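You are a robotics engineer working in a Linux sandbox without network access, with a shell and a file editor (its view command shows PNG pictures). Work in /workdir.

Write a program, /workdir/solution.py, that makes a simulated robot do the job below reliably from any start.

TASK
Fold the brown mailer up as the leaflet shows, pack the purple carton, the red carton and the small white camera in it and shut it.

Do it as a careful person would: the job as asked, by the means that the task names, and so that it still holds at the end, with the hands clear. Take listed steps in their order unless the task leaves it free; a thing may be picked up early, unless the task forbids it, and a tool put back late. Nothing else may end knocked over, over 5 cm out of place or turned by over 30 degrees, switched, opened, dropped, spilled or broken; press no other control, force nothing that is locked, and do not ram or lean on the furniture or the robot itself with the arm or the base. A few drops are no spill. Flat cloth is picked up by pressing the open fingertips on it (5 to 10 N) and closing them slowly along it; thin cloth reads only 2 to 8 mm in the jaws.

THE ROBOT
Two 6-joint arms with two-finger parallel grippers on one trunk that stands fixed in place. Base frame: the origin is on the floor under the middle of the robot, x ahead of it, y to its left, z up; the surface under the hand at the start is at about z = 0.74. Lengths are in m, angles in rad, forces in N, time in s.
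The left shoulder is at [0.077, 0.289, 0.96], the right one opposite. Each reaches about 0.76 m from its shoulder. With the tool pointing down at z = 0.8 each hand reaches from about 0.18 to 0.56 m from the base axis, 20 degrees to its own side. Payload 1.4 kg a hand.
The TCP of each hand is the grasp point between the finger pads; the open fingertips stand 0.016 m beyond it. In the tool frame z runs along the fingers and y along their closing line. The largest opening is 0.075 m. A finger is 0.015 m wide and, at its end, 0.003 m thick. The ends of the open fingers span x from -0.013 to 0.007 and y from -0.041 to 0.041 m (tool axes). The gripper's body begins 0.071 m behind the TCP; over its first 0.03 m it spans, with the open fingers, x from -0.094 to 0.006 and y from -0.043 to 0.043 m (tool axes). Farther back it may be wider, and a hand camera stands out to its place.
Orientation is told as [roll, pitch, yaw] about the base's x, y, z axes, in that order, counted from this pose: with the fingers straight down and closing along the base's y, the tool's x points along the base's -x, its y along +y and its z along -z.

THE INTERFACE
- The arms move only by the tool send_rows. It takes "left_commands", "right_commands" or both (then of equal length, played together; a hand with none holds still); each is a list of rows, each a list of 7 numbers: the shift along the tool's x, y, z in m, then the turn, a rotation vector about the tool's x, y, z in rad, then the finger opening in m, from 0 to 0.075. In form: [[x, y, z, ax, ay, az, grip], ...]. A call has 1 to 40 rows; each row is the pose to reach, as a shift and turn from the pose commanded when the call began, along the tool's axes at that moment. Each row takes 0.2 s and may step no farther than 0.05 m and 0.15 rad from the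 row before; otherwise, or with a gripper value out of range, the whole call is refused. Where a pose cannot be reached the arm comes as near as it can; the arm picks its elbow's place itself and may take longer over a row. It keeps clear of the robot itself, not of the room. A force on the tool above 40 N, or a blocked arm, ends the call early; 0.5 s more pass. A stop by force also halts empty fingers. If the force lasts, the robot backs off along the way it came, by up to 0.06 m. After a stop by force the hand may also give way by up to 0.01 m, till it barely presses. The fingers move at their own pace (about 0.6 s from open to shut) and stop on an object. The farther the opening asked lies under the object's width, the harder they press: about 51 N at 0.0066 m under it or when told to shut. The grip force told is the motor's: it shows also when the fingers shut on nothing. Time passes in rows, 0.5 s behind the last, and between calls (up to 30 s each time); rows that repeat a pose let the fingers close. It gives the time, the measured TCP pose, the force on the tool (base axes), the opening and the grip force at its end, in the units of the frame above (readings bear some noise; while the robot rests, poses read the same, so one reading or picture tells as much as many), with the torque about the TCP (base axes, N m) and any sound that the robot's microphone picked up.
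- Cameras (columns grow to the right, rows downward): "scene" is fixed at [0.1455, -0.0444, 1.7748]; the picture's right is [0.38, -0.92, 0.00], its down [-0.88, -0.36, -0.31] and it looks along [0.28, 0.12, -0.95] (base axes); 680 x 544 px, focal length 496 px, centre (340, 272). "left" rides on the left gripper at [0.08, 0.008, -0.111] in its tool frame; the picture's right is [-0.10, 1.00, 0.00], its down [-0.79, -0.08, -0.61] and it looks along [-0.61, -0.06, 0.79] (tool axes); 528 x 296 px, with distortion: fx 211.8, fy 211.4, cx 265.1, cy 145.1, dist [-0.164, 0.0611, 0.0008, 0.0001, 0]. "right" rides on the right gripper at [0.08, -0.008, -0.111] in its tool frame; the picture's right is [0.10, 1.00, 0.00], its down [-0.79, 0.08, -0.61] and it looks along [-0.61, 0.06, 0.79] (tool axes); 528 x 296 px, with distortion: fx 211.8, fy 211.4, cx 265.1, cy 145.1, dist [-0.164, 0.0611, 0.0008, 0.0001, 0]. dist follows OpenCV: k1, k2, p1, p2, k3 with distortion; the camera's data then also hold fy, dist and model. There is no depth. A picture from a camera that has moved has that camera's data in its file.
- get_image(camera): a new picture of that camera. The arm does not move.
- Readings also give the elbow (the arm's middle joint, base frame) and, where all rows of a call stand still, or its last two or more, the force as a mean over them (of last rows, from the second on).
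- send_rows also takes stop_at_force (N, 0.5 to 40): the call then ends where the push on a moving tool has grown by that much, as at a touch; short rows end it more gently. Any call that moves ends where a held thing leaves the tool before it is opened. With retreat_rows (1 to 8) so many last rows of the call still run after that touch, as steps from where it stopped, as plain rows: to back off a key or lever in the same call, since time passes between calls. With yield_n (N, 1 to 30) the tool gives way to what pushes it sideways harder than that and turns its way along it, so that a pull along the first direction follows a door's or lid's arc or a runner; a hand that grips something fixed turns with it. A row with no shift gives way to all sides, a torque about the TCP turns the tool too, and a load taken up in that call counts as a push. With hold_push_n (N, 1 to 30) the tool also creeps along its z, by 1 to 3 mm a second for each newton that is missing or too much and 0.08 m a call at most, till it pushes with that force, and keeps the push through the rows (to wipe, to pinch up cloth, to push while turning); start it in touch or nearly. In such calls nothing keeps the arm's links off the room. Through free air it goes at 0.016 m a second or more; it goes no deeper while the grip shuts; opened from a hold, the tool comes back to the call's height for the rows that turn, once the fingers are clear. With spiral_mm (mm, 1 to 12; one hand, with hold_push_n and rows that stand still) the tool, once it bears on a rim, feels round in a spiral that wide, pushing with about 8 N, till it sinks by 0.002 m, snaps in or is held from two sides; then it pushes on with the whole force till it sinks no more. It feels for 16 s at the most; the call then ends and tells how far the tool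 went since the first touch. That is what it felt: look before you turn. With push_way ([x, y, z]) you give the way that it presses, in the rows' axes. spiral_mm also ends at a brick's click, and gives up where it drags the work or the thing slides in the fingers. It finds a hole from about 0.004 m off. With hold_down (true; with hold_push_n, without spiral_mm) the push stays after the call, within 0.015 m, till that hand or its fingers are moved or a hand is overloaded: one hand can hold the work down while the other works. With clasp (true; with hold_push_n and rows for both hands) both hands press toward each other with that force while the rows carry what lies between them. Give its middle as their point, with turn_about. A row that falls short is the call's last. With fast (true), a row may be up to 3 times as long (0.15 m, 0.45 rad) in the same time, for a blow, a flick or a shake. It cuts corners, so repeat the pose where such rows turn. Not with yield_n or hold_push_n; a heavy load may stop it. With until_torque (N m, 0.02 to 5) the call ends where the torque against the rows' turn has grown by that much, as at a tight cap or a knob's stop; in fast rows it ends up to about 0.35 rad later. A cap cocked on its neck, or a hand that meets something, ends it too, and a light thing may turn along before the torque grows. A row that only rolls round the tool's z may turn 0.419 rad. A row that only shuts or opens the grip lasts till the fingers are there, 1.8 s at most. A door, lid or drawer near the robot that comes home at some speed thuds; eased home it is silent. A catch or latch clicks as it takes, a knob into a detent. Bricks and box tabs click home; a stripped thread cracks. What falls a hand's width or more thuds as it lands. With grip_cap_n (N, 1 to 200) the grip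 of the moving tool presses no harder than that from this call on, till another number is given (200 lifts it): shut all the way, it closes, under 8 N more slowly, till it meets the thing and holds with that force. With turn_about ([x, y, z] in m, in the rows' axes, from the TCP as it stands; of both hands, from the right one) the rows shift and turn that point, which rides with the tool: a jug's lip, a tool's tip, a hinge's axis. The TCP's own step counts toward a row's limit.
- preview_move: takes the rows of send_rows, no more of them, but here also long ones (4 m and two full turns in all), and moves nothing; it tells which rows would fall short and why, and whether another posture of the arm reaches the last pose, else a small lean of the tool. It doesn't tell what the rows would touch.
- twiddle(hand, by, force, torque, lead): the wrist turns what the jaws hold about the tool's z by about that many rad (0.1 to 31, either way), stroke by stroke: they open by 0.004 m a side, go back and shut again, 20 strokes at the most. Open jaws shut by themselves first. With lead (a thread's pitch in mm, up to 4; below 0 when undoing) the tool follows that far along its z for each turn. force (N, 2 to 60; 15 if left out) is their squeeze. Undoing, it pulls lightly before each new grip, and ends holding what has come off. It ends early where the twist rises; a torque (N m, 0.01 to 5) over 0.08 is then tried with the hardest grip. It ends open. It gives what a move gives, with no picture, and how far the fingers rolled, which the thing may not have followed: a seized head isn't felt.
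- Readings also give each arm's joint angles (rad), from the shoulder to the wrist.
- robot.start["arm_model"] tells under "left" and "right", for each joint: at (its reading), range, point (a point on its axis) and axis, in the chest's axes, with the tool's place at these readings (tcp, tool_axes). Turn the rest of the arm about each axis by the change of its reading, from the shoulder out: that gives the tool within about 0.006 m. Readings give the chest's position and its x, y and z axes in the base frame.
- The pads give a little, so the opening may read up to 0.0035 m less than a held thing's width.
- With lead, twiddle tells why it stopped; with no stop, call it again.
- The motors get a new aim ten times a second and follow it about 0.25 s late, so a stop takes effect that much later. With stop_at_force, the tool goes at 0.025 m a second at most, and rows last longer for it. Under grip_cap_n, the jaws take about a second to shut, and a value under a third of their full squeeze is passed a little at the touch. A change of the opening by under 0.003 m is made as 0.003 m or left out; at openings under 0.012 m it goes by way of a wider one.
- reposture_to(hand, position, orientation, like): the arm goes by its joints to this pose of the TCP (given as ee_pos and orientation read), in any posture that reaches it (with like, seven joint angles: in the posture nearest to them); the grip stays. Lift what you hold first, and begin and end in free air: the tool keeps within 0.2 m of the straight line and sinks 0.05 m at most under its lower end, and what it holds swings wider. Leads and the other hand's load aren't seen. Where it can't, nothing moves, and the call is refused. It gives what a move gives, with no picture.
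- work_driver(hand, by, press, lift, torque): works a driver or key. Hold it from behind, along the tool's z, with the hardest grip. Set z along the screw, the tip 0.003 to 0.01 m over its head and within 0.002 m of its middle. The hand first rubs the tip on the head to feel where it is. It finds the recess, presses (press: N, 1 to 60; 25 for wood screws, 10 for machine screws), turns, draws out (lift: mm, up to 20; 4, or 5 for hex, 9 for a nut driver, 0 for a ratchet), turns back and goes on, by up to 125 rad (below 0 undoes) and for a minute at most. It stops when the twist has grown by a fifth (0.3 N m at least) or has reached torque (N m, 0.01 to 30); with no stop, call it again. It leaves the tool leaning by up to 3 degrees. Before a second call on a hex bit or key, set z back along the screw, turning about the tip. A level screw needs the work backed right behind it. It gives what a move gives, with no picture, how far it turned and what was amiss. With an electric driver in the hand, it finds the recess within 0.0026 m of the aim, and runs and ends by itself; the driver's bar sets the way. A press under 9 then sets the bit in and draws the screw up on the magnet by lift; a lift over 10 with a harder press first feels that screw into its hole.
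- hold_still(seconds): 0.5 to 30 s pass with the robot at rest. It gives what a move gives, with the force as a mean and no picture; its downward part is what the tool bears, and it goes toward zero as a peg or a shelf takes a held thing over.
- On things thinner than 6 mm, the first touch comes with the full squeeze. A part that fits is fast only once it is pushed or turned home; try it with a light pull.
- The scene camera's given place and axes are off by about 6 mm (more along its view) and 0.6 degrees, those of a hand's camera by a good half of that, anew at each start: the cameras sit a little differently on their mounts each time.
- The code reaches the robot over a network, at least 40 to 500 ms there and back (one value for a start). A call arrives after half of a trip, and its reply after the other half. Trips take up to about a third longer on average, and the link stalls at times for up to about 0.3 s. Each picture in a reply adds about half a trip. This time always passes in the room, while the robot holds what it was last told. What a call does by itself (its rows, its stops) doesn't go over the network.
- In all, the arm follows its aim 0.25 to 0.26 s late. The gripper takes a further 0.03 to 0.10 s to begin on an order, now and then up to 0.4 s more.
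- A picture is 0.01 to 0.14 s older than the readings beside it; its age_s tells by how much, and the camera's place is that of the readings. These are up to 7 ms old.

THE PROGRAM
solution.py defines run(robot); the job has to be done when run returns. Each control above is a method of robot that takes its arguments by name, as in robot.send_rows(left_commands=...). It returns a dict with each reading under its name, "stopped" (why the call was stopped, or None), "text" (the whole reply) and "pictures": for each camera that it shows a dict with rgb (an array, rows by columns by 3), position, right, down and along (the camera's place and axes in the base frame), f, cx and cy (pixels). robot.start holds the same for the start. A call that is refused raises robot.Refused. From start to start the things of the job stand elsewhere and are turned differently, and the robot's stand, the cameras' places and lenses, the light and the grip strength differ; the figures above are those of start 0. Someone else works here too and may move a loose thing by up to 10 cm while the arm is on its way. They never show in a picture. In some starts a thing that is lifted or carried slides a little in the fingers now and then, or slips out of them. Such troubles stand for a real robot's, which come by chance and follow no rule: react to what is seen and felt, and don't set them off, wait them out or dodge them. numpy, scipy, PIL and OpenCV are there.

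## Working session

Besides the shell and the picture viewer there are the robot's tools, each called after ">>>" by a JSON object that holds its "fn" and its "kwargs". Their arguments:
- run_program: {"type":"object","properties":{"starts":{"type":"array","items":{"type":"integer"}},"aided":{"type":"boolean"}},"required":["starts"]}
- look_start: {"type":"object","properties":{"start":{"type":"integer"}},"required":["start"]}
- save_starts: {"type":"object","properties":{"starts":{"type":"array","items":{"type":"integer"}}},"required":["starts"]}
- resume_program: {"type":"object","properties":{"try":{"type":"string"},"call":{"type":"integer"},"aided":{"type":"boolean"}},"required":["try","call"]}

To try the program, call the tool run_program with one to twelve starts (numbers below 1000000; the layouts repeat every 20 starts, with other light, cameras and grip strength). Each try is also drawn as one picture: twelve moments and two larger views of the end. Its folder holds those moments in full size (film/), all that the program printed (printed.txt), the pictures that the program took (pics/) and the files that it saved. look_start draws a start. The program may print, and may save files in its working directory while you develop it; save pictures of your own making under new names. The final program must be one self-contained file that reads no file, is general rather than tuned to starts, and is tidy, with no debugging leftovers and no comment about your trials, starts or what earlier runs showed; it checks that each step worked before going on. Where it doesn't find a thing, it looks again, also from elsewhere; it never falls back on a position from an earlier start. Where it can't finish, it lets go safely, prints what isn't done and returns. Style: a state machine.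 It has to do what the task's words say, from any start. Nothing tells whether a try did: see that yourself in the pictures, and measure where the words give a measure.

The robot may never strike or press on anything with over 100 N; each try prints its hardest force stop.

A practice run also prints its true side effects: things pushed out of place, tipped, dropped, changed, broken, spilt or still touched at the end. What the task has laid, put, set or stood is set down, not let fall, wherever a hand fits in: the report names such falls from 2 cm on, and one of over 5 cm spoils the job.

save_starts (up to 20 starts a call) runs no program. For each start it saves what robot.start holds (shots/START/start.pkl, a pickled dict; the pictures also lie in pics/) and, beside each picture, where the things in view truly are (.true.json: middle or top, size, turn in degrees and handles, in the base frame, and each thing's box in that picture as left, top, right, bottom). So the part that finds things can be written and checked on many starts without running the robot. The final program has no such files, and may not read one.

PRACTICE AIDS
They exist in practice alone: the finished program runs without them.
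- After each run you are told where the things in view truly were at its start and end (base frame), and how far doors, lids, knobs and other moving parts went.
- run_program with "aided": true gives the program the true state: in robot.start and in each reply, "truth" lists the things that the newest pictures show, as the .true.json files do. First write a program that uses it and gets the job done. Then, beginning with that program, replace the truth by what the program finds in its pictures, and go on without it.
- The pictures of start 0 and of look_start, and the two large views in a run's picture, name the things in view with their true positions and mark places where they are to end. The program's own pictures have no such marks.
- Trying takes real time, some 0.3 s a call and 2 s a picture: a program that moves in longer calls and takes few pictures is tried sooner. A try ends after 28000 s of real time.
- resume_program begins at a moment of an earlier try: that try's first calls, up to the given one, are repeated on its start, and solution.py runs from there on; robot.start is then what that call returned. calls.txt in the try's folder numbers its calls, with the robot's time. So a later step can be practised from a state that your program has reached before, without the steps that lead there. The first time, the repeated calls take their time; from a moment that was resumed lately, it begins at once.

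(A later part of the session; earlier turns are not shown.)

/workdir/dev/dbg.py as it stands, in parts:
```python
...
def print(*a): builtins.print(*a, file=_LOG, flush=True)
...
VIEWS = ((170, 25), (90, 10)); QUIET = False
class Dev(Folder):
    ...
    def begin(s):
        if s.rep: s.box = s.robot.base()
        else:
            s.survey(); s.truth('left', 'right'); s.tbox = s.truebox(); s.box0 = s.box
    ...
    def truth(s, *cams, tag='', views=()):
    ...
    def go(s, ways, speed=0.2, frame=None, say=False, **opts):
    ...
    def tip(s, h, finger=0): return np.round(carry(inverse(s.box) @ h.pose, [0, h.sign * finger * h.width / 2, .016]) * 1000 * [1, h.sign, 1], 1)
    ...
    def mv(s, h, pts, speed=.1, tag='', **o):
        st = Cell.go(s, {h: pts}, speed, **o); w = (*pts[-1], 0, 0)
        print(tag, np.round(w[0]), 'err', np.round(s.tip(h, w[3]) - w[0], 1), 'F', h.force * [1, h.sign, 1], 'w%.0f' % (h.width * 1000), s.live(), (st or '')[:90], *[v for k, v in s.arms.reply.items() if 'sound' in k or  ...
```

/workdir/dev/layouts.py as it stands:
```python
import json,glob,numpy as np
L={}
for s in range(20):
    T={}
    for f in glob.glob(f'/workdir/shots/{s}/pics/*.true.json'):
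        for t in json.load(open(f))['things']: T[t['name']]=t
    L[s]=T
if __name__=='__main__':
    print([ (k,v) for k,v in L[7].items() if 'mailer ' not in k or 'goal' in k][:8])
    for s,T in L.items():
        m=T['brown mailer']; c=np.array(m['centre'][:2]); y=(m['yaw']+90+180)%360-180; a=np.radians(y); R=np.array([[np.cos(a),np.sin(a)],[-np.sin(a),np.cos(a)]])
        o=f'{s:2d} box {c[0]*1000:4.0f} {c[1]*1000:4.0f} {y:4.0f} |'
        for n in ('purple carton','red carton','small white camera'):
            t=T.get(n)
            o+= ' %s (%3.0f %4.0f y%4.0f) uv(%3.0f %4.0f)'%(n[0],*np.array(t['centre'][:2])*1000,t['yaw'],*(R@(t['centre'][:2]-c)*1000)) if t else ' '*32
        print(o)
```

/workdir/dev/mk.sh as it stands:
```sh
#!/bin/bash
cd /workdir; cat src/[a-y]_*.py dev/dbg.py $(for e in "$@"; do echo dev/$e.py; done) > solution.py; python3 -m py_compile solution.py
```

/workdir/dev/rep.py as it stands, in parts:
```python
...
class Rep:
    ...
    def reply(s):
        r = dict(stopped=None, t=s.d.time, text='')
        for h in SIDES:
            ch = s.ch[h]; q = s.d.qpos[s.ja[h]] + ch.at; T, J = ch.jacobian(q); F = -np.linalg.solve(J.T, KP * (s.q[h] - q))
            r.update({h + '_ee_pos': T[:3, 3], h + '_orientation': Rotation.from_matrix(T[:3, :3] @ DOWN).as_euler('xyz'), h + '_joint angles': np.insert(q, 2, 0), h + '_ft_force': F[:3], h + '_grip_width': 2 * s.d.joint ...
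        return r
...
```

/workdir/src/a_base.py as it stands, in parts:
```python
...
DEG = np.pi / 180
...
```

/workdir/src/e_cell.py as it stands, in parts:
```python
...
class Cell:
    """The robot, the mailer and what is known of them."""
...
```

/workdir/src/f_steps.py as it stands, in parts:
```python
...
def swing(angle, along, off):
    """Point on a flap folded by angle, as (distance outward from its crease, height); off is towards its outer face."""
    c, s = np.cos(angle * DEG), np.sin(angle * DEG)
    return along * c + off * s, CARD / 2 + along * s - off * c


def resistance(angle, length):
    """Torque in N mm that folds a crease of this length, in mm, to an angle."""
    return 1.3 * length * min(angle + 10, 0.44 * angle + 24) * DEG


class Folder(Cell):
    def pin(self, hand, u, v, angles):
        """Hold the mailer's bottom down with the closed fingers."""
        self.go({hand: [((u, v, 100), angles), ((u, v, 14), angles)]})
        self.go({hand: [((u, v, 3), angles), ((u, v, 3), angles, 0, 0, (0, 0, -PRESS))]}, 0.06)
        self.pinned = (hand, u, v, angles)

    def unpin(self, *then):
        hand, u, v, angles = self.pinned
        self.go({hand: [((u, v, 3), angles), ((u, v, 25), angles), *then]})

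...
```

View /workdir/start0/pics/000_scene.png

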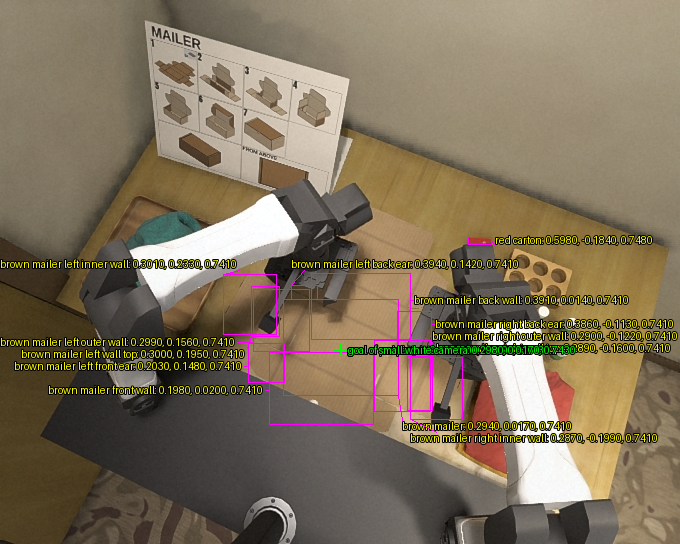

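```bash
cd /workdir
cat runs/017_start11/out.txt; ls runs/017_start11 runs/017_start11/pics; python3 dev/layouts.py; cat shots/11/pics/*scene*.true.json | head -c 5000
```

```text
  28 r cmd [ 0 20  3] err [-6.5  4.6 -0.5] F [-0.2  1.2 25.3] w 0.0
 [-80 126  32] err [-1.9 21.4 -1.7] F [-0.1  3.8 -0.8] w51 lFE=29 box [0.369, 0.002, 0.741] -92.0 t0 
    box [0.369, 0.002, 0.741] -92.0 0 lFE=9
 [-80. 106.  45.] err [-2.7 12.4 -0.7] F [-1.5  2.4  1.6] w51 lFE=68 box [0.369, 0.002, 0.741] -92.0 t0 
 [-114  104   16] err [ 0.7  3.8 -0.4] F [ 2.9 -0.2  0. ] w20 lFE=77 box [0.369, 0.002, 0.741] -92.0 t0 
pinch [-114.  100.   16.] err [-0.2  1.4 -0.9] F [ 0.9 -1.1 -0.3] w2 lFE=84 box [0.369, 0.002, 0.741] -92.0 t0 
5 [-112.  100.   21.] err [-0.1  0.7 -0.9] F [-3.   0.8 -0.6] w2 lFE=85 front=6 box [0.369, 0.002, 0.741] -92.0 t0 
10 [-110.  100.   25.] err [-0.4  1.3 -1. ] F [-3.   0.  -1.1] w2 lFE=85 front=11 box [0.369, 0.002, 0.741] -92.0 t0 
15 [-108.  100.   29.] err [-1.   1.8 -1.2] F [-2.5 -0.2  0.1] w2 lFE=85 front=16 box [0.369, 0.002, 0.741] -92.0 t0 
20 [-105.  100.   33.] err [-1.   1.6 -1. ] F [-3.9  1.4  0.5] w2 lFE=84 front=21 box [0.369, 0.002, 0.741] -92.0 t0 
25 [-102.  100.   37.] err [-0.4  1.5 -1. ] F [-2.9  0.2 -2.3] w2 lFE=84 front=26 box [0.369, 0.002, 0.741] -92.0 t0 
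30 [-99. 100.  40.] err [-1.1  1.6 -1.3] F [-3.9  0.4  0.8] w2 lFE=85 front=31 box [0.369, 0.002, 0.741] -92.0 t0 
35 [-95. 100.  43.] err [-0.6  1.4 -0.8] F [-2.3  0.  -1.5] w2 lFE=85 front=36 box [0.369, 0.002, 0.741] -92.0 t0 
down [-108.  100.   29.] err [-0.9  0.5  0.1] F [ 2.6 -1.5 -2.2] w2 lFE=85 front=16 box [0.369, 0.002, 0.741] -92.0 t0 
open [-108.  100.   29.] err [-2.1  1.4 -1. ] F [ 1.3 -0.6 -0.7] w40 lFE=64 front=15 box [0.369, 0.002, 0.741] -92.0 t0 
rest [-142   70    5] err [-2.4  2.6 -0.4] F [-0.1 -0.6  2.5] w60 lFE=48 front=13 box [0.369, 0.002, 0.741] -92.0 t0 
 [-131.   70.    5.] err [-0.8  2.3 -0.1] F [-0.2 -1.5 -2. ] w57 lFE=48 front=11 box [0.369, 0.002, 0.741] -92.0 t0 
25 [-126.   70.   18.] err [-1.1  4.  -2.3] F [-1.5 -1.  -1.4] w51 lFE=48 front=20 box [0.369, 0.002, 0.741] -92.0 t0 
rest [-140   70    5] err [-1.  -0.6 -0.3] F [-0.7  2.6  1.1] w60 lFE=48 front=14 box [0.369, 0.002, 0.741] -92.0 t0 
45 [-112.   70.   38.] err [-10.3   5.2  -6.7] F [-1.  -2.3 -2.5] w47 lFE=48 front=29 box [0.369, 0.002, 0.741] -92.0 t0 
rest [-140   70    5] err [-0.9 -0.7 -0.2] F [-0.7  0.9  1. ] w61 lFE=48 front=13 box [0.369, 0.002, 0.741] -92.0 t0 
70 [-87.  70.  55.] err [-29.3   9.9 -15.2] F [-3.9 -2.9 -2.4] w36 lFE=48 front=35 box [0.371, 0.002, 0.741] -93.0 t0 
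rest [-140   70    5] err [-0.7  1.5 -1.8] F [-0.6  2.2  0.8] w60 lFE=48 front=9 box [0.371, 0.002, 0.741] -93.0 t0 
90 [-63.  70.  60.] err [-10.1  10.4 -11. ] F [-0.4 -1.2  0.2] w29 lFE=48 front=12 box [0.372, 0.002, 0.741] -93.0 t0 
rest [-140   70    5] err [-1.9  0.1 -0.8] F [-1.7  2.6  1.2] w60 lFE=48 front=9 box [0.372, 0.002, 0.741] -93.0 t0 
runs/017_start11:
calls.txt
film
film.png
out.txt
pics
printed.txt
solution.py

runs/017_start11/pics:
000_left.json
000_left.png
000_right.json
000_right.png
000_scene.json
000_scene.png
004_left.json
004_left.png
005_right.json
005_right.png
007_left.json
007_left.png
008_right.json
008_right.png
011_left.json
011_left.png
012_right.json
012_right.png
014_left.json
014_left.png
015_right.json
015_right.png
018_left.json
018_left.png
019_right.json
019_right.png
021_left.json
021_left.png
022_right.json
022_right.png
023_left.json
023_left.png
024_right.json
024_right.png
031_left.json
031_left.png
032_right.json
032_right.png
039_left.json
039_left.png
052_left.json
052_left.png
053_right.json
053_right.png
054_scene.json
054_scene.png
059_left.json
059_left.png
[('brown mailer', {'name': 'brown mailer', 'centre': [0.314, -0.009, 0.741], 'size': [0.206, 0.123, 0.003], 'yaw': -104.0, 'tilt': 0, 'foot_top_z': [0.74, 0.743], 'box': [112, 3, 263, 110]}), ('purple carton', {'name': 'purple carton', 'centre': [0.52, -0.245, 0.748], 'size': [0.048, 0.075, 0.016], 'yaw': -90.0, 'tilt': 0, 'foot_top_z': [0.74, 0.756], 'box': [100, 152, 136, 182]}), ('red carton', {'name': 'red carton', 'centre': [0.638, -0.212, 0.748], 'size': [0.048, 0.075, 0.016], 'yaw': -94.0, 'tilt': 0, 'foot_top_z': [0.74, 0.756]}), ('small white camera', {'name': 'small white camera', 'centre': [0.527, 0.215, 0.754], 'size': [0.052, 0.062, 0.028], 'yaw': -93.0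, 'tilt': 0, 'foot_top_z': [0.74, 0.768], 'box': [313, 149, 324, 180]})]
 0 box  294   17   -2 | p (467 -181 y-108) uv(180 -192) r (598 -184 y -71) uv(311 -190) s (474  261 y -71) uv(171  250)
 1 box  402  128    4 | p (520  -95 y -90) uv(102 -231) r (621  -86 y -74) uv(204 -229) s (539  371 y-100) uv(154  233)
 2 box  278   34   -6 | p (461 -183 y -97) uv(205 -197) r (568 -168 y-104) uv(310 -171) s (470  239 y -75) uv(170  224)
 3 box  386  123   -2 | p (508  -96 y -94) uv(130 -215) r (643  -93 y -97) uv(264 -207) s (534  343 y -89) uv(140  225)
 4 box  253   78   -4 | p (454 -128 y -73) uv(215 -191) r (616 -132 y -89) uv(377 -184) s (466  305 y -89) uv(197  241)
 5 box  325  -16    7 | p (483 -228 y-103) uv(131 -230) r (621 -241 y -83) uv(266 -259) s (533  232 y -87) uv(237  221)
 6 box  330  -51    2 | p (459 -269 y -81) uv(121 -222) r (619 -279 y -95) uv(281 -238) s (496  179 y -86) uv(174  224)
 7 box  314   -9  -14 | p (520 -245 y -90) uv(257 -179) r (638 -212 y -94) uv(363 -119) s (527  215 y -93) uv(152  269)
 8 box  334   50    0 | p (536 -157 y -86) uv(202 -207) r (661 -133 y-118) uv(327 -183) s (477  287 y -95) uv(143  237)
 9 box  437  -40    6 | p (578 -237 y -86) uv(120 -211) r (672 -231 y -88) uv(214 -215) s (602  203 y -58) uv(189  224)
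10 box  421   22   -1 | p (520 -195 y -90) uv(103 -215) r (671 -187 y -92) uv(254 -205) s (561  281 y -73) uv(135  261)
11 box  369    2   -2 | p (495 -225 y -86) uv(134 -222) r (634 -232 y-119) uv(273 -225) s (483  225 y -85) uv(106  227)
12 box  276   34  -11 | p (470 -195 y -90) uv(234 -188) r (577 -168 y-112) uv(334 -141) s (454  241 y -90) uv(135  237)
13 box  321    4   -3 | p (470 -195 y -90) uv(159 -191) r (610 -164 y -67) uv(297 -153) s (448  221 y -95) uv(115  223)
14 box  259   11    2 | p (479 -221 y-106) uv(212 -240) r (624 -238 y-109) uv(356 -262) s (429  212 y -75) uv(177  195)
15 box  322   50    7 | p (524 -128 y -77) uv(179 -201) r (654 -136 y -81) uv(307 -225) s (489  300 y -80) uv(196  228)
16 box  357   79   -1 | p (481 -140 y -76) uv(128 -217) r (599 -141 y -76) uv(246 -216) s (500  323 y -99) uv(139  246)
17 box  340   60   -9 | p (474 -170 y -87) uv(168 -206) r (587 -169 y -86) uv(280 -188) s (489  290 y-110) uv(111  250)
18 box  331   48  -13 | p (534 -193 y -85) uv(252 -189) r (655 -176 y -56) uv(366 -145) s (554  250 y-124) uv(172  247)
19 box  269   58   17 | p (475 -112 y -65) uv(147 -223) r (609 -111 y -96) uv(276 -261) s (472  323 y -99) uv(272  194)
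{"time_s": 0.0, "things": [{"name": "brown mailer", "centre": [0.369, 0.002, 0.741], "size": [0.206, 0.123, 0.003], "yaw": -92.0, "tilt": 0, "foot_top_z": [0.74, 0.743], "box": [231, 327, 397, 427]}, {"name": "purple carton", "centre": [0.495, -0.225, 0.748], "size": [0.048, 0.075, 0.016], "yaw": -86.0, "tilt": 0, "foot_top_z": [0.74, 0.756], "box": [475, 398, 558, 455]}, {"name": "brown mailer inside", "top": [0.373, 0.002, 0.743], "size": [0.162, 0.096], "yaw": -92.0}, {"name": "red carton", "centre": [0.634, -0.232, 0.748], "size": [0.048, 0.075, 0.016], "yaw": -119.0, "tilt": 0, "foot_top_z": [0.74, 0.756], "box": [568, 375, 639, 410]}, {"name": "small white camera", "centre": [0.483, 0.225, 0.754], "size": [0.052, 0.062, 0.028], "yaw": -85.0, "tilt": 0, "foot_top_z": [0.74, 0.768], "box": [278, 267, 327, 301]}, {"name": "brown mailer right wall top", "centre": [0.363, -0.176, 0.741], "moves": "turns", "axis": [-1.0, 0.03, 0.0], "pivot": [0.363, -0.172, 0.741], "now": 0.0, "shut_open": [90.0, 0.0], "box": [337, 427, 435, 466]}, {"name": "brown mailer right inner wall", "centre": [0.362, -0.214, 0.741], "handles": [[0.361, -0.241, 0.741]], "moves": "turns", "axis": [-1.0, 0.03, 0.0], "pivot": [0.363, -0.179, 0.741], "now": 0.0, "shut_open": [90.0, 0.0], "box": [340, 430, 476, 507]}, {"name": "brown mailer left front ear", "centre": [0.277, 0.133, 0.741], "handles": [[0.282, 0.154, 0.741]], "moves": "turns", "axis": [1.0, -0.03, 0.0], "pivot": [0.274, 0.105, 0.741], "now": -0.0, "shut_open": [90.0, 0.0], "box": [194, 332, 230, 355]}, {"name": "brown mailer right outer wall", "centre": [0.364, -0.137, 0.741], "moves": "turns", "axis": [-1.0, 0.03, 0.0], "pivot": [0.365, -0.101, 0.741], "now": 0.0, "shut_open": [90.0, 0.0], "box": [302, 396, 436, 464]}, {"name": "brown mailer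 left outer wall", "centre": [0.373, 0.141, 0.741], "moves": "turns", "axis": [1.0, -0.03, 0.0], "pivot": [0.372, 0.105, 0.741], "now": 0.0, "shut_open": [90.0, 0.0], "box": [211, 308, 314, 348]}, {"name": "brown mailer left wall top", "centre": [0.375, 0.18, 0.741], "moves": "turns", "axis": [1.0, -0.03, 0.0], "pivot": [0.374, 0.176, 0.741], "now": 0.0, "shut_open": [90.0, 0.0], "box": [213, 307, 289, 326]}, {"name": "brown mailer left inner wall", "centre": [0.376, 0.218, 0.741], "handles": [[0.377, 0.245, 0.741]], "moves": "turns", "axis": [1.0, -0.03, 0.0], "pivot": [0.375, 0.183, 0.741], "now": 0.0, "shut_open": [90.0, 0.0], "box": [198, 291, 287, 325]}, {"name": "brown mailer right front ear", "centre": [0.269, -0.122, 0.741], "handles": [[0.272, -0.144, 0.741]], "moves": "turns", "axis": [-1.0, 0.03, 0.0], "pivot": [0.268, -0.095, 0.741], "now": -0.0, "shut_open": [90.0, 0.0], "box": [241, 425, 321, 471]}, {"name": "brown mailer right back ear", "centre": [0.46, -0.129, 0.741], "handles": [[0.456, -0.15, 0.741]], "moves": "turns", "axis": [-1.0, 0.03, 0.0], "pivot": [0.463, -0.101, 0.741], "now": 0.0, "shut_open": [90.0, 0.0], "box": [398, 379, 463, 419]}, {"name": "brown mailer front wall", "centre": [0.272, 0.005, 0.741], "moves": "turns", "axis": [0.03, 1.0, 0.0], "pivot": [0.307, 0.004, 0.741], "now": 0.0, "shut_open": [90.0, 0.0], "box": [196, 348, 300, 446]}, {"name": "travel bottle", "centre": [0.495, -0.32, 0.782], "size": [0.029, 0.029, 0.084], "yaw": -115.0, "tilt": 0, "foot_top_z": [0.74, 0.824], "box": [572, 401, 612, 489]}]}
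```

```bash
cd /workdir; for r in 014 015 016; do echo "=== $r"; sed -n '/^def run/,$p' runs/${r}_start11/solution.py; cut -c1-170 runs/${r}_start11/out.txt; done; tail -50 runs/017_start11/calls.txt | cut -c1-110
```

```text
=== 014
def run(robot):
    c=Dev(robot); c.begin(); c.go({c.left:[((0,150,150),(0,20,-60),60)],c.right:[((0,150,150),(0,20,-60),60)]})
    hand,other=c.both; v=50
    c.go({hand: [((-110, v + 60, 90), (4,12,-90), 60, -1), ((-136, v + 10, 25), (4,12,-90), 60, -1)]})
    c.pin(other, 50, 5, (0, 30, -90)); c.truth('left')
    def tip(): return np.round(carry(inverse(c.box)@hand.pose,[0,-hand.width/2,.016])*1000,1)
    def ang(): return [t['now'] for t in c.arms.reply.get('truth') or [] if 'front wall' in t['name']]
    go=lambda w,s: Cell.go(c,{hand:w},s)
    for i,(down,pre,ahead,side,sp) in enumerate([(2,5,4,12,.12),(4,5,4,12,.12),(4,8,4,12,.12),(4,5,4,0,.12),(4,8,4,0,.12),(4,8,8,0,.12),(6,8,4,12,.12),(4,8,4,12,.06),(4,8,-3,12,.12),(4,11,4,12,.12),(4,8,4,20,.12)]):
        L=(ahead,side,-90)
        go([((-140,v,25),L,60,-1),((-140,v,12),L,60,-1)],.15)
        go([((-140,v,2),L,60,-1,(0,0,-down))],.04); a=tip()
        go([((-132,v,2),L,60,-1,(down*.7,0,-down)),((-132,v,2),L,60,-1,(pre,0,-down))],.04); b=tip()
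        if i in (0,3): c.truth('left')
        go([((-131,v,12),L,60,-1,(pre,0,0)),((-126,v,28),L,60,-1,(pre*.7,0,1))],sp); d=tip(); an=ang()
        c.truth('left'); print((down,pre,ahead,side,sp),a,b,d,an)
        go([((-142,v,35),L,60,-1)],.15); c.truth('left'); c.refresh()
        go([((-120,v,35),L,60,-1),((-120,v,2),L,60,-1,(0,0,-3)),((-120,v,25),L,60,-1)],.1); c.truth('left')
(2, 5, 4, 12, 0.12) [-144.9   54.5    4.5] [-131.5   54.7    4.2] [-105.6   40.5   36.8] [0.1]
(4, 5, 4, 12, 0.12) [-144.9   54.2    4.2] [-137.9   56.2    4. ] [-105.8   41.1   35.9] [0.1]
    box [0.372, 0.002, 0.745] -93.0 3 back wall=3 front wall=9
(4, 8, 4, 12, 0.12) [-145.1   55.     4. ] [-130.3   57.6    4.1] [-125.6   59.6   25.9] [9.1]
    box [0.372, 0.002, 0.741] -93.0 0 back wall=-0 front wall=0
(4, 5, 4, 0, 0.12) [-144.5   53.1    3.1] [-131.7   54.5    3.6] [-130.2   55.     3.9] [0.0]
    box [0.373, 0.002, 0.741] -93.0 0 front wall=1
    box [0.373, 0.002, 0.741] -93.0 0 front wall=-0
(4, 8, 4, 0, 0.12) [-144.2   53.2    2.7] [-133.3   53.3    3.3] [-133.3   53.3    3.3] [-0.0]
    box [0.373, 0.002, 0.741] -93.0 0 front wall=1
    box [0.376, 0.003, 0.744] -95.0 2 back wall=2 front wall=9
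(4, 8, 8, 0, 0.12) [-142.1   54.1    3.3] [-131.    56.4    3.7] [-124.5   59.2   23.8] [9.3]
    box [0.376, 0.003, 0.741] -95.0 0 back wall=0 front wall=0
(6, 8, 4, 12, 0.12) [-141.7   54.3    3.2] [-133.3   56.7    3.6] [-96.8  41.3  33. ] [0.0]
    box [0.379, 0.003, 0.743] -96.0 2 back wall=2 front wall=9
(4, 8, 4, 12, 0.06) [-142.5   54.7    3.8] [-129.6   56.8    4. ] [-127.2   57.8   21.7] [9.3]
    box [0.379, 0.003, 0.741] -96.0 0 back wall=0 front wall=0
(4, 8, -3, 12, 0.12) [-141.7   50.4    8.5] [-100.    44.9    7.3] [-78.6  35.7  36.1] [-0.0]
(4, 11, 4, 12, 0.12) [-144.8   53.6    4. ] [-75.1  43.2   7.7] [-74.5  43.6   7.7] [0.8]
(4, 8, 4, 20, 0.12) [-147.    52.9    5.1] [-146.4   53.8    4.4] [-115.4   62.8   11.6] [-0.0]
=== 015
def run(robot):
    c=Dev(robot); c.begin(); c.go({c.left:[((0,150,150),(0,20,-60),60)],c.right:[((0,150,150),(0,20,-60),60)]})
    hand,other=c.both; v=55
    c.go({hand: [((-110, v + 60, 90), (4,12,-90), 60, -1), ((-136, v + 10, 25), (4,12,-90), 60, -1)]})
    c.pin(other, 10, 25, (0, 30, -90)); c.truth('left')
    def tip(h=hand): return np.round(carry(inverse(c.box)@h.pose,[0,-h.width/2,.016])*1000,1)
    def ang(): return [t['now'] for t in c.arms.reply.get('truth') or [] if 'front wall' in t['name'] or 'back wall' in t['name']]
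    def go(w,s):
        st=Cell.go(c,{hand:w},s)
        if st: print(st[:80])
    print('holder',tip(other),other.force)
    L=(6,8,-90)
    for pre in (6,8,8,10):
        go([((-139,v,25),L,60,-1),((-139,v,12),L,60,-1)],.15)
        go([((-139,v,2),L,60,-1),((-139,v,2),L,60,-1,(0,0,-3))],.04); a=tip()
        go([((-132,v,2),L,60,-1,(3,0,-3)),((-132,v,2),L,60,-1,(pre,0,-3))],.04); b=tip(); f=hand.force
        go([((-131,v,12),L,60,-1,(pre,0,1)),((-126,v,28),L,60,-1,(pre*.7,0,3))],.12)
        print(pre,a,b,f,tip(),hand.force,ang(),'holder',tip(other),other.force); c.truth('left')
        if ang() and max(ang())>7: break
        go([((-142,v,35),L,60,-1)],.15)
    def arc(angle,f,sq=5):
        co,s=np.cos(angle*DEG),np.sin(angle*DEG); out,up=np.array(swing(angle,70.5,1.3))-[0,min(10,angle/5)]
        return ((-61.5-out,v,up+2),(6+angle/8,8+angle/4,-90),60-angle/3,-1,(f*s+sq*co,0,f*co-sq*s))
    for top in (25,35,50,70):
        go([arc(a,3) for a in range(15,top+1,5)],.07); print(top,'err',tip()-arc(top,0)[0],hand.force,ang())
        go([arc(a,0,0) for a in range(top,9,-10)]+[((-140,v,8),L,60,-1)],.07); print('  rest',ang(),hand.force); c.truth('left')
    c.unpin()
holder [  4.3 -29.2   1.8] [ 0.1 -0.9 24.1]
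6 [-142.1   57.1    3.6] [-131.8   59.     3.6] [-7.6  2.   5.2] [-101.9   43.8   39.5] [-1.2 -0.5 -1.1] [0.2, 0.0] holder [  4.5 -29.4   1.6] [ 0.2 -1.8 23.4]
8 [-139.9   58.2    3.3] [-126.    60.     4.2] [-8.5  3.7  6. ] [-97.4  44.9  37.8] [-1.8 -0.4 -2.9] [0.3, 0.0] holder [  6.4 -29.8   1.8] [ 0.7 -1.5 23.8]
8 [-140.5   59.7    3.2] [-124.    60.3    3.9] [-8.4  2.7  5.9] [-96.8  44.8  38. ] [-1.4 -0.9 -0.9] [1.2, 0.0] holder [  6.7 -29.5   2. ] [ 1.6 -1.7 23.4]
10 [-139.5   58.3    3.5] [-118.9   60.9    4.1] [-10.2   2.8   7. ] [-92.6  45.   39.4] [-3.   2.5 -1.8] [0.0, 0.0] holder [  9.8 -30.3   2.1] [ 0.3 -3.8 23. ]
    box [0.379, 0.001, 0.741] -96.0 0 front wall=0
25 err [ 39.6441 -14.4     12.3836] [ 0.9 -1.6  0.1] [0.0, 0.0]
  rest [0.0, 0.0] [1.  1.7 0.5]
35 err [ 38.2959 -10.1     12.5278] [ 0.7 -2.2 -0.2] [0.0, 0.0]
  rest [0.0, 0.0] [-0.1  2.4  1.6]
50 err [32.2124 -5.      8.9295] [-0.3 -2.  -0.9] [0.0, 0.0]
  rest [0.0, 0.0] [-1.4  0.2 -0.2]
70 err [19.334   5.2     1.2963] [ 0.7 -0.7 -1.1] [0.0, 0.0]
  rest [0.0, 0.0] [-1.4  2.2  1.3]
=== 016
def run(robot):
    c=Dev(robot); c.begin(); c.go({c.left:[((0,150,150),(0,20,-60),60)],c.right:[((0,150,150),(0,20,-60),60)]})
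    h,other=c.both; u=-80
    E=(0,7,0)
    c.go({h:[((u,165,60),E,50,1)]})
    c.pin(other, 15, 20, (0, 30, -90)); c.truth('left','right')
    for k in range(3):
        c.go({h:[((u,164,12),E,50,1)]},.1); c.mv(h,[((u,164,-3-2*k),E,50,1)],.04)
        c.mv(h,[((u,132,-3-2*k),E,50,1)],.03)
        c.mv(h,[((u,130,12),E,50,1),((u,126,32),E,50,1)],.12)
        c.mv(h,[((u,150,45),E,50,1),((u,168,40),E,50,1)],.2); c.truth('left')
        if c.tr['left front ear']['now']>4: break
    c.mv(h,[((u,164,4),E,50,1),((u,148,4),E,50,1),((u,142,14),E,50,1),((u,132,28),E,50,1),((u,122,38),E,50,1)],.06)
    L=(6,5,-90)
    c.mv(h,[((u,155,40),E,50,1),((u,165,70),E,50,1),((-140,140,70),L,60,-1),((-139,120,20),L,60,-1),((-139,120,5),L,60,-1)],.15)
    def arc(angle,f,sq=3,v=120,deep=10):
        co,s=np.cos(angle*DEG),np.sin(angle*DEG); out,up=np.array(swing(angle,69.5,1.3))-[0,min(deep,angle/2)]
        return ((-61.5-out,v,up+4),(6+angle/8,5+(v<100)*angle/4,-90),60-angle/3,-1,(f*s+sq*co,0,f*co-sq*s))
    for a in (0,12,22,32,42): c.mv(h,[arc(a,1,4,deep=0)],.07,a)
    c.truth('left','right','scene')
    c.mv(h,[arc(20,0,0),((-142,120,10),L,60,-1)],.08,'rest'); v=70
    c.go({h:[((-142,v,5),L,60,-1)]},.1); c.truth('left')
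    if c.tr.get('front wall',c.tr.get('front'))['now']>3:
      c.mv(h,[arc(8,0,v=v)],.05)
      for top in (25,45,70):
        c.mv(h,[arc(a,1.5,v=v) for a in range(15,top+1,5)],.07,top)
        c.mv(h,[arc(a,0,0,v) for a in range(top,9,-10)]+[((-140,v,5),L,60,-1)],.07,'rest')
    c.unpin()
 [-80 164  -3] err [-3.1  1.9  4.1] F [-0.7  1.1  9. ] w51  box [0.369, 0.002, 0.741] -92.0 t0 
 [-80 132  -3] err [-2.2 21.7  5.6] F [0.3 7.3 7.9] w51  box [0.369, 0.002, 0.741] -92.0 t0 
 [-80 126  32] err [-2.7 21.6 -1.2] F [ 0.6  3.1 -0.3] w51 lFE=30 box [0.369, 0.002, 0.741] -92.0 t0 
 [-80 168  40] err [-1.1  1.6 -0.1] F [ 1.2 -1.  -0.6] w51 lFE=9 box [0.369, 0.002, 0.741] -92.0 t0 
 [-80 122  38] err [-3.8 14.3  0. ] F [-1.   3.3 -0.1] w51 lFE=49 box [0.369, 0.002, 0.741] -92.0 t0 
 [-139  120    5] err [-0.9  2.  -0.3] F [0.3 1.5 1.8] w60 lFE=11 box [0.369, 0.002, 0.741] -92.0 t0 
0 [-131.  120.    4.] err [2.6 1.  0.7] F [-6.5  1.6  0.2] w60 lFE=12 box [0.369, 0.002, 0.741] -92.0 t0 
12 [-130.  120.   18.] err [ 4.5 -0.2  1.4] F [-1.7 -1.  -0.3] w58 lFE=22 front=3 box [0.369, 0.002, 0.741] -92.0 t0 
22 [-126.  120.   30.] err [21.1 -7.5  5.4] F [ 0.1  0.5 -0.8] w52 lFE=22 box [0.369, 0.002, 0.741] -92.0 t0 
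32 [-121.  120.   41.] err [22.9 -9.5  5.4] F [ 0.1 -0.5 -2. ] w50 lFE=22 box [0.369, 0.002, 0.741] -92.0 t0 
42 [-114.  120.   51.] err [21.2 -7.   4.5] F [ 0.9  0.  -2. ] w46 lFE=22 box [0.369, 0.002, 0.741] -92.0 t0 
rest [-142  120   10] err [-0.9  1.2 -1.2] F [-0.3  0.9  1.3] w60 lFE=17 box [0.369, 0.002, 0.741] -92.0 t0 
    box [0.369, 0.002, 0.741] -92.0 0 lFE=15
  51 r cmd [15 20 25] err [-6.4  2.  -5.1] F [ 1.2 -0.6 -1.5] w 0.0
12 9.6 s send_rows
13 9.7 s get_image
14 9.8 s get_image
15 14.2 s send_rows
16 14.3 s get_image
17 14.5 s get_image
18 17.8 s send_rows
19 17.9 s get_image
20 18.0 s get_image
21 18.9 s get_image
22 19.1 s get_image
23 21.0 s send_rows
24 23.6 s send_rows
25 25.8 s send_rows
26 27.6 s send_rows
27 27.7 s get_image
28 27.9 s get_image
29 29.1 s send_rows
30 30.1 s send_rows
31 32.0 s send_rows
32 33.0 s send_rows
33 34.0 s send_rows
34 34.1 s get_image
35 37.5 s send_rows
36 39.2 s send_rows
37 41.4 s send_rows
38 42.4 s send_rows
39 43.4 s send_rows
40 44.4 s send_rows
41 45.5 s send_rows
42 46.5 s send_rows
43 47.5 s send_rows
44 48.7 s send_rows
45 48.8 s get_image
46 48.9 s get_image
47 49.1 s get_image
48 50.7 s send_rows
49 52.1 s send_rows
50 57.0 s send_rows
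51 57.1 s get_image
52 58.6 s send_rows
53 60.4 s send_rows
54 61.8 s send_rows
55 64.0 s send_rows
56 66.3 s send_rows
57 70.1 s send_rows
58 72.5 s send_rows
59 77.0 s send_rows
60 80.0 s send_rows
61 81.8 s send_rows
```

```bash
cd /workdir; cat > dev/e11.py <<'E'
SETUP=dict(box=(.369,.002,0),earbase=True); EAR=1
def run(robot):
    c=Dev(robot); c.begin(); c.go({c.left:[((0,150,150),(0,20,-60),60)],c.right:[((0,150,150),(0,20,-60),60)]})
    h,other=c.both; u=-80
    E=(0,7,0)
    c.go({h:[((u,165,60),E,50,1)]})
    c.pin(other, 18, 20, (0, 30, -90)); c.truth('left','right')
    for k in range(3):
        c.go({h:[((u,164,12),E,50,1)]},.1); c.go({h:[((u,164,-3-2*k),E,50,1)]},.04)
        Cell.go(c,{h:[((u,132,-3-2*k),E,50,1)]},.03)
        c.mv(h,[((u,130,12),E,50,1),((u,126,32),E,50,1)],.12)
        c.go({h:[((u,150,45),E,50,1),((u,168,40),E,50,1)]},.2); c.truth('left')
        if c.tr['left front ear']['now']>4: break
    P=(5,6,0)
    c.mv(h,[((u,164,4),E,50,1)]+[((u,99.7+56*np.cos(a*DEG)-3,56*np.sin(a*DEG)-min(a*.5,12)+2),E,50,1) for a in (8,20,35,50,65,80)],.06)
    c.mv(h,[((-95,103,35),(3,6,0),30,1),((-114,104,16),P,20,1)],.06)
    def arc(a,f=0,w=0):
        out,up=swing(a,52,-15)
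        return ((-61.5-out,99.7,up),(5-a,6,0),w,0,(f*np.sin(a*DEG),0,f*np.cos(a*DEG)))
    c.mv(h,[arc(0,0,12),arc(0)],.03,'pinch',rest=3); print(c.arms.reply.get('left_wrist_torque'))
    for a in (10,20,30,40): c.mv(h,[arc(a)],.05,a); print(c.arms.reply.get('left_wrist_torque'))
    c.mv(h,[arc(20)],.05,'down'); print(c.arms.reply.get('left_wrist_torque')); c.mv(h,[arc(20,0,40)],.03,'open',rest=2)
    L=(6,5,-90); v=55
    c.mv(h,[((-100,120,90),E,60),((-140,120,90),L,60,-1),((-142,v,70),L,60,-1),((-142,v,5),L,60,-1)],.15,'rest'); c.truth('left')
    def way(a,f):
        blend=np.clip((a-45)/40,0,1); share=min(1,a/100); tilt=10+18*share
        out,up=(1-blend)*(np.array(swing(a,70.5,1.3))-[0,min(16,a*.9)])+blend*np.array(swing(a,56,1.3))
        elev=min(90-a,tilt+22); F=f/np.sin((elev+a)*DEG)
        return ((-61.5-out,v,up+2),(tilt,8+22*min(1,1.5*share),-90),60-38*share,-1,(F*np.cos(elev*DEG),0,F*np.sin(elev*DEG)))
    extra=0
    for a in list(range(15,171,12))+[171,171]:
        f=np.clip(resistance(a,200)/62+extra,0,15); w=way(a,f)
        c.mv(h,[w],.07,'%d f%.1f'%(a,f))
        lag=(np.array(w[0])-c.tip(h,-1))@[np.sin(a*DEG),0,np.cos(a*DEG)]
        extra+=.15*np.clip(lag,-10,15)
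        if a in (99,123,147): c.truth('left','right','scene',views=VIEWS)
    c.mv(h,[way(a,0) for a in (150,130,110,90)]+[((-85,v,70),(20,25,-90),30,-1),((-85,v+60,110),(15,20,-90),30,-1)],.12,'back')
    c.unpin(); c.truth(tag='end')
E
python3 dev/rep.py e11 0.002 0.002,k=3 | cut -c1-230
```

```text
== 0.002
     box 369 2 z-0 yaw 0 |  | Rtip-/base:10 Rtip+/base:11
 [-80 126  32] err [-1.3 21.2 -0.8] F [ 0.835   5.0352 -3.4862] w50     box 369 2 z-0 yaw 0 | lFE=33[-0..33] | Rtip-/base:10 Rtip+/base:11 Ltip+/table:13 Ltip-/lFE:5 Ltip+/lFE:5 
     box 369 2 z-0 yaw 0 | lFE=9[9..38] | Rtip-/base:8 Rtip+/base:8 Ltip+/lFE:2
 [-80. 106.  45.] err [-3.4 18.5  2. ] F [-5.1511  8.4152  4.0454] w50     box 369 2 z-0 yaw 0 | lFE=64[9..64] | Rtip-/base:7 Rtip+/base:8 Ltip+/lFE:4 
 [-114  104   16] err [4.5 5.8 0.4] F [ 7.686  -1.419  -1.3947] w20     box 369 2 z-0 yaw 0 | lFE=77[64..84] | Rtip-/base:7 Rtip+/base:8 Ltip+/lFE:2 Lfin+/lFE:3 !Lcam~shelf=11 
pinch [-114.  100.   16.] err [3.3 1.3 0.6] F [ 4.3708 -4.8764 -1.7872] w3     box 369 2 z-0 yaw 0 | lFE=84[77..85] | Rtip-/base:7 Rtip+/base:8 Lfin+/lFE:2 Ltip+/lFE:1 Ltip-/lFE:1 Lfin-/lFE:1 !Lcam~shelf=10 
None
10 [-110.  100.   25.] err [ 3.2  1.3 -0.2] F [-7.1945  3.4192  2.5205] w3     box 369 2 z-0 yaw 0 | front=10[0..10] | Rtip-/base:7 Rtip+/base:8 Ltip+/lFE:2 Lfin+/lFE:3 Ltip-/lFE:3 Lfin-/lFE:3 !Lcam~shelf=12 
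None
20 [-105.  100.   33.] err [ 2.7  1.3 -1. ] F [-7.8876  3.1428  1.9478] w3     box 369 2 z-0 yaw 0 | front=19[10..19] | Rtip-/base:7 Rtip+/base:8 Ltip+/lFE:2 Lfin+/lFE:4 Ltip-/lFE:3 Lfin-/lFE:4 
None
30 [-99. 100.  40.] err [ 2.   1.3 -1.6] F [-8.8583  3.0474  1.7155] w3     box 369 2 z-0 yaw 0 | front=29[19..29] | Rtip-/base:7 Rtip+/base:8 Ltip+/lFE:2 Lfin+/lFE:5 Ltip-/lFE:3 Lfin-/lFE:4 
None
40 [-92. 100.  46.] err [ 1.2  1.3 -2. ] F [-10.2719   3.4234   1.7798] w3     box 369 2 z-0 yaw 0 | front=38[29..38] | Rtip-/base:7 Rtip+/base:8 Ltip+/lFE:2 Lfin+/lFE:6 Ltip-/lFE:4 Lfin-/lFE:5 
None
down [-105.  100.   33.] err [ 1.6  1.4 -1.6] F [ 8.3134 -2.2471 -2.8507] w3     box 369 2 z-0 yaw 0 | front=18[18..38] | Rtip-/base:7 Rtip+/base:8 Ltip+/lFE:2 Lfin+/lFE:6 Ltip-/lFE:4 Lfin-/lFE:5 
None
open [-105.  100.   33.] err [ 0.5  2.1 -2. ] F [ 6.5068 -2.0463 -2.7909] w40     box 369 2 z-0 yaw 0 | lFE=64[64..84] | Rtip-/base:7 Rtip+/base:7 Lfin+/lFE:1 Ltip-/lFE:0 
rest [-142   55    5] err [ 0.1 -0.2  0.4] F [1.7429 0.111  4.5219] w60     box 369 2 z-0 yaw 0 | lFE=42[42..64] | Rtip-/base:8 Rtip+/base:8 Lfin+/lFE:2 
     box 369 2 z-0 yaw 0 |  | 
15 f1.8 [-130.   55.    7.] err [ 3.5 -3.6  2.1] F [ 0.0548 -7.7471 -3.5458] w55     box 369 2 z-0 yaw 0 | front=17 | Rtip-/base:6 Rtip+/base:6 Ltip-/front:3 
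27 f2.2 [-125.   55.   18.] err [ 3.6 -4.5  2.2] F [ 0.581  -7.4866 -4.2132] w50     box 369 2 z-0 yaw 0 | front=27[17..27] | Rtip-/base:6 Rtip+/base:6 Ltip-/front:3 
39 f2.0 [-117.   55.   31.] err [ 2.8 -4.9  1.6] F [ 1.2698 -8.0011 -5.2683] w45     box 369 2 z-0 yaw 0 | front=38[27..38] | Rtip-/base:6 Rtip+/base:6 Ltip-/front:2 
51 f2.0 [-106.   55.   42.] err [-0.2 -4.9  0.8] F [ 1.2145 -8.3179 -5.5996] w41     box 369 2 z-0 yaw 0 | front=49[38..49] | Rtip-/base:6 Rtip+/base:6 Ltip-/front:3 
63 f2.3 [-92.  55.  51.] err [-1.8 -5.4  0.7] F [ 0.7406 -8.4793 -5.564 ] w36     box 369 2 z-0 yaw -0 | front=61[49..61] | Rtip-/base:6 Rtip+/base:6 Ltip-/front:3 
75 f2.9 [-78.  55.  57.] err [-4.8 -5.4  0. ] F [-0.7047 -7.7526 -4.2356] w32     box 369 2 z-0 yaw -0 | front=70[61..70] | Rtip-/base:6 Rtip+/base:6 Ltip-/front:4 
87 f4.0 [-66.  55.  59.] err [-2.6 -4.5  1.1] F [-10.8455   3.4651   4.2778] w28     box 370 2 z-0 yaw -0 | front=84[70..84] | Rtip-/base:7 Rtip+/base:7 Ltip-/front:5 
99 f4.7 [-54.  55.  59.] err [-4.3 -3.7  1.6] F [-10.9157   2.242    9.7852] w23     box 371 3 z-0 yaw -1 | front=93[84..93] | Rtip-/base:14 Rtip+/base:12 Ltip-/front:8 lFE/louter:4 
     box 371 3 z-0 yaw -1 |  | 
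111 f5.8 [-43.  55.  56.] err [-15.1  -4.1   2.9] F [-22.365    9.2168  19.9868] w23     box 371 3 z-0 yaw -1 |  | Rtip-/base:12 Rtip+/base:10 Ltip-/front:17 lFE/louter:17 
123 f8.4 [-32.  55.  51.] err [-25.4  -6.6  -1. ] F [-24.3764   8.1603  23.0627] w23     box 371 3 z-0 yaw -1 |  | Rtip-/base:13 Rtip+/base:11 Ltip-/front:19 lFE/louter:18 
     box 371 3 z-0 yaw -1 |  | 
135 f11.1 [-23.  55.  44.] err [-34.2  -7.8  -7.5] F [-22.5323   4.8467  22.3949] w23     box 372 3 z-0 yaw -1 |  | Rtip-/base:14 Rtip+/base:11 Ltip-/front:20 lFE/louter:16 
147 f13.7 [-15.  55.  35.] err [-32.7  19.4 -30.7] F [-10.2546  -0.0972   6.8475] w23     box 380 5 z-0 yaw -5 | front=74[74..93] | Rtip-/base:19 Rtip+/base:10 Ltip-/front:21 lFE/louter:8 Lfin-/front:4 
     box 380 5 z-0 yaw -5 |  | 
159 f12.9 [-10.  55.  25.] err [-37.9  20.1 -21.3] F [-17.849    5.9398  26.1533] w23     box 380 5 z-0 yaw -5 |  | Rtip-/base:16 Rtip+/base:4 Ltip-/front:6 Lfin-/front:3 Ltip-/table:23 
171 f12.3 [-6. 55. 13.] err [-41.  20. -10.] F [-23.3278  12.3241  46.6198] w22     box 380 5 z-0 yaw -5 |  | Ltip-/table:44 Rtip-/base:17 Rtip+/base:5 Ltip-/front:3 Lfin-/front:3 
171 f11.8 [-6. 55. 13.] err [-40.9  20.  -10. ] F [-22.8747  12.3772  45.9125] w22     box 380 5 z-0 yaw -5 |  | Ltip-/table:44 Rtip-/base:17 Rtip+/base:4 Ltip-/front:4 Lfin-/front:3 
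back [-85 115 110] err [ 0.  -0.2 -0.3] F [-0.2604 -2.973  -5.2265] w30     box 380 5 z-0 yaw -5 | front=47[47..75] | Ltip-/table:43 Rtip-/base:21 Rtip+/base:8 Ltip-/front:7 Lfin-/front:5 
end     box 380 5 z-0 yaw -5 |  | Rtip-/base:17 Rtip+/base:4
== 0.002,k=3
     box 369 2 z-0 yaw 0 |  | Rtip-/base:10 Rtip+/base:11
 [-80 126  32] err [-1.3 22.4 -2.7] F [ 0.8792  5.2225 -5.0141] w50     box 369 2 z-0 yaw 0 | lFE=31[0..31] | Rtip-/base:10 Rtip+/base:11 Ltip+/table:10 Ltip-/lFE:5 Ltip+/lFE:5 
     box 369 2 z-0 yaw 0 | lFE=10[10..32] | Rtip-/base:8 Rtip+/base:8 Ltip+/lFE:1
 [-80. 106.  45.] err [-3.  25.6 -0.2] F [-4.5512 10.0675  2.6789] w51     box 369 2 z-0 yaw 0 | lFE=56[10..56] | Rtip-/base:7 Rtip+/base:8 Ltip+/lFE:5 
 [-114  104   16] err [16.6 38.5  2.6] F [10.5509  5.0909  3.3366] w21     box 364 -2 z-0 yaw 3 | lFE=24[24..57] | Rtip-/base:17 Rtip+/base:19 Ltip+/lFE:11 Ltip-/lFE:5 !Lcam~shelf=6 
pinch [-114.  100.   16.] err [15.9 33.1  9.3] F [ 6.6561  5.8975 12.1584] w12     box 364 -2 z-0 yaw 3 | lFE=31[24..31] | Rtip-/base:10 Rtip+/base:16 Ltip+/lFE:55 Ltip-/lFE:43 !Lcam~shelf=8 
None
10 [-110.  100.   25.] err [11.6 34.9  2.7] F [-3.4267 11.4354  8.7863] w8     box 364 -2 z-0 yaw 4 |  | Rtip-/base:10 Rtip+/base:15 Ltip+/lFE:49 Ltip-/lFE:43 
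None
20 [-105.  100.   33.] err [ 6.2 32.3  1.8] F [-4.5012 10.1992  6.4537] w5     box 364 -2 z-0 yaw 4 | lFE=38[32..38] | Rtip-/base:10 Rtip+/base:15 Ltip+/lFE:34 Ltip-/lFE:24 
None
30 [-99. 100.  40.] err [ 0.2 25.9  3.8] F [-6.3317  8.6684  5.3578] w4     box 364 -3 z-0 yaw 4 | lFE=49[38..49] | Rtip-/base:10 Rtip+/base:15 Ltip+/lFE:24 Ltip-/lFE:16 
None
40 [-92. 100.  46.] err [-6.4 19.1  4.6] F [-9.8373  7.2342  3.6237] w3     box 364 -3 z-0 yaw 4 | lFE=58[49..58] | Rtip-/base:9 Rtip+/base:15 Ltip+/lFE:17 Ltip-/lFE:12 
None
down [-105.  100.   33.] err [ 4.8 33.6  2.8] F [11.3871  4.7951  3.0396] w2     box 364 -3 z-0 yaw 4 | lFE=37[37..58] | Rtip-/base:9 Rtip+/base:14 Ltip+/lFE:15 Ltip-/lFE:16 
None
open [-105.  100.   33.] err [ 4.  16.4  1. ] F [6.3978 1.9039 1.3239] w40     box 364 -3 z-0 yaw 4 | lFE=34 | Rtip-/base:9 Rtip+/base:14 Ltip+/lFE:9 
rest [-142   55    5] err [ 0.1 -0.2  0.4] F [1.7429 0.111  4.5219] w60     box 364 -3 z-0 yaw 4 | lFE=28[28..34] | Rtip-/base:9 Rtip+/base:14 Ltip+/lFE:5 
     box 364 -3 z-0 yaw 4 |  | 
15 f1.8 [-130.   55.    7.] err [16.2 -7.9  6.3] F [ 2.7897 -7.1322 -2.8404] w54     box 364 -3 z-0 yaw 4 |  | Rtip-/base:9 Rtip+/base:14 Ltip-/front:11 
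27 f1.1 [-125.   55.   18.] err [ 8.9 -4.6  3.9] F [ 2.5723 -7.1025 -2.957 ] w50     box 364 -3 z-0 yaw 4 |  | Rtip-/base:9 Rtip+/base:13 
39 f0.4 [-117.   55.   31.] err [ 2.8 -1.5  1.3] F [ 2.65   -7.0992 -2.9907] w45     box 364 -3 z-0 yaw 4 |  | Rtip-/base:9 Rtip+/base:13 
51 f0.4 [-106.   55.   42.] err [ 2.5 -1.3  1.4] F [ 2.8209 -7.0387 -2.9781] w41     box 364 -3 z-0 yaw 4 |  | Rtip-/base:9 Rtip+/base:13 
63 f0.3 [-92.  55.  51.] err [ 2.3 -1.   1.4] F [ 3.0711 -6.9079 -3.0333] w36     box 364 -3 z-0 yaw 4 |  | Rtip-/base:9 Rtip+/base:13 
75 f0.3 [-78.  55.  57.] err [ 2.  -0.8  1.3] F [ 3.1732 -6.5525 -3.0252] w31     box 364 -3 z-0 yaw 4 |  | Rtip-/base:9 Rtip+/base:13 
87 f0.3 [-66.  55.  59.] err [ 1.9 -0.3  1.2] F [-5.945   4.0616  4.1215] w27     box 364 -3 z-0 yaw 4 |  | Rtip-/base:9 Rtip+/base:13 
99 f0.4 [-54.  55.  59.] err [ 2.4 -0.5  1.6] F [-3.7354  1.6645  5.2019] w22     box 364 -3 z-0 yaw 4 |  | Rtip-/base:9 Rtip+/base:13 
     box 364 -3 z-0 yaw 4 |  | 
111 f0.5 [-43.  55.  56.] err [2.1 0.1 1.2] F [-6.2572  3.4327  4.2072] w22     box 364 -3 z-0 yaw 4 |  | Rtip-/base:9 Rtip+/base:13 
123 f0.6 [-32.  55.  51.] err [1.9 0.7 0.6] F [-6.1904  3.1943  4.3454] w22     box 364 -3 z-0 yaw 4 |  | Rtip-/base:9 Rtip+/base:13 
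     box 364 -3 z-0 yaw 4 |  | 
135 f0.8 [-23.  55.  44.] err [ 1.1  1.5 -0.3] F [-6.0937  2.98    4.5093] w22     box 364 -3 z-0 yaw 4 |  | Rtip-/base:9 Rtip+/base:13 
147 f1.1 [-15.  55.  35.] err [-0.4  2.6 -1.8] F [-5.9506  2.7688  4.7316] w22     box 364 -3 z-0 yaw 4 |  | Rtip-/base:9 Rtip+/base:13 !Lfin+~Rrail=6 
     box 364 -3 z-0 yaw 4 |  | 
159 f1.3 [-10.  55.  25.] err [-2.6  3.8 -3.8] F [-5.7641  2.5632  4.9945] w22     box 364 -3 z-0 yaw 4 |  | Rtip-/base:9 Rtip+/base:13 !Lfin+~Rrail=1 
171 f1.3 [-6. 55. 13.] err [-1.4 -2.6  5.9] F [-9.7201  8.1479 14.1206] w22     box 364 -3 z-0 yaw 4 |  | Rtip-/base:11 Rtip+/base:20 Lfin+/Rrail:12 !Lfin+~Rrail=0 
171 f2.2 [-6. 55. 13.] err [-1.  -3.   5.7] F [-9.5252  7.9934 14.1379] w22     box 364 -3 z-0 yaw 4 |  | Rtip-/base:11 Rtip+/base:20 Lfin+/Rrail:12 !Lfin+~Rrail=0 
back [-85 115 110] err [ 0.  -0.3 -0.2] F [-0.2589 -2.9742 -5.2231] w30     box 364 -3 z-0 yaw 4 |  | Rtip-/base:11 Rtip+/base:20 Lfin+/Rrail:10 !Lfin+~Rrail=0 
end     box 364 -3 z-0 yaw 4 |  | Rtip-/base:10 Rtip+/base:17
```

```bash
cd /workdir; sed -i 's/c.pin(other, 18, 20/c.pin(other, 18, 35/; s/np.clip(resistance(a,200)\/62+extra,0,15)/np.clip(resistance(a,200)\/62+extra,0,10)/' dev/e11.py; dev/mk.sh e11
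```

```text
(no output)
```

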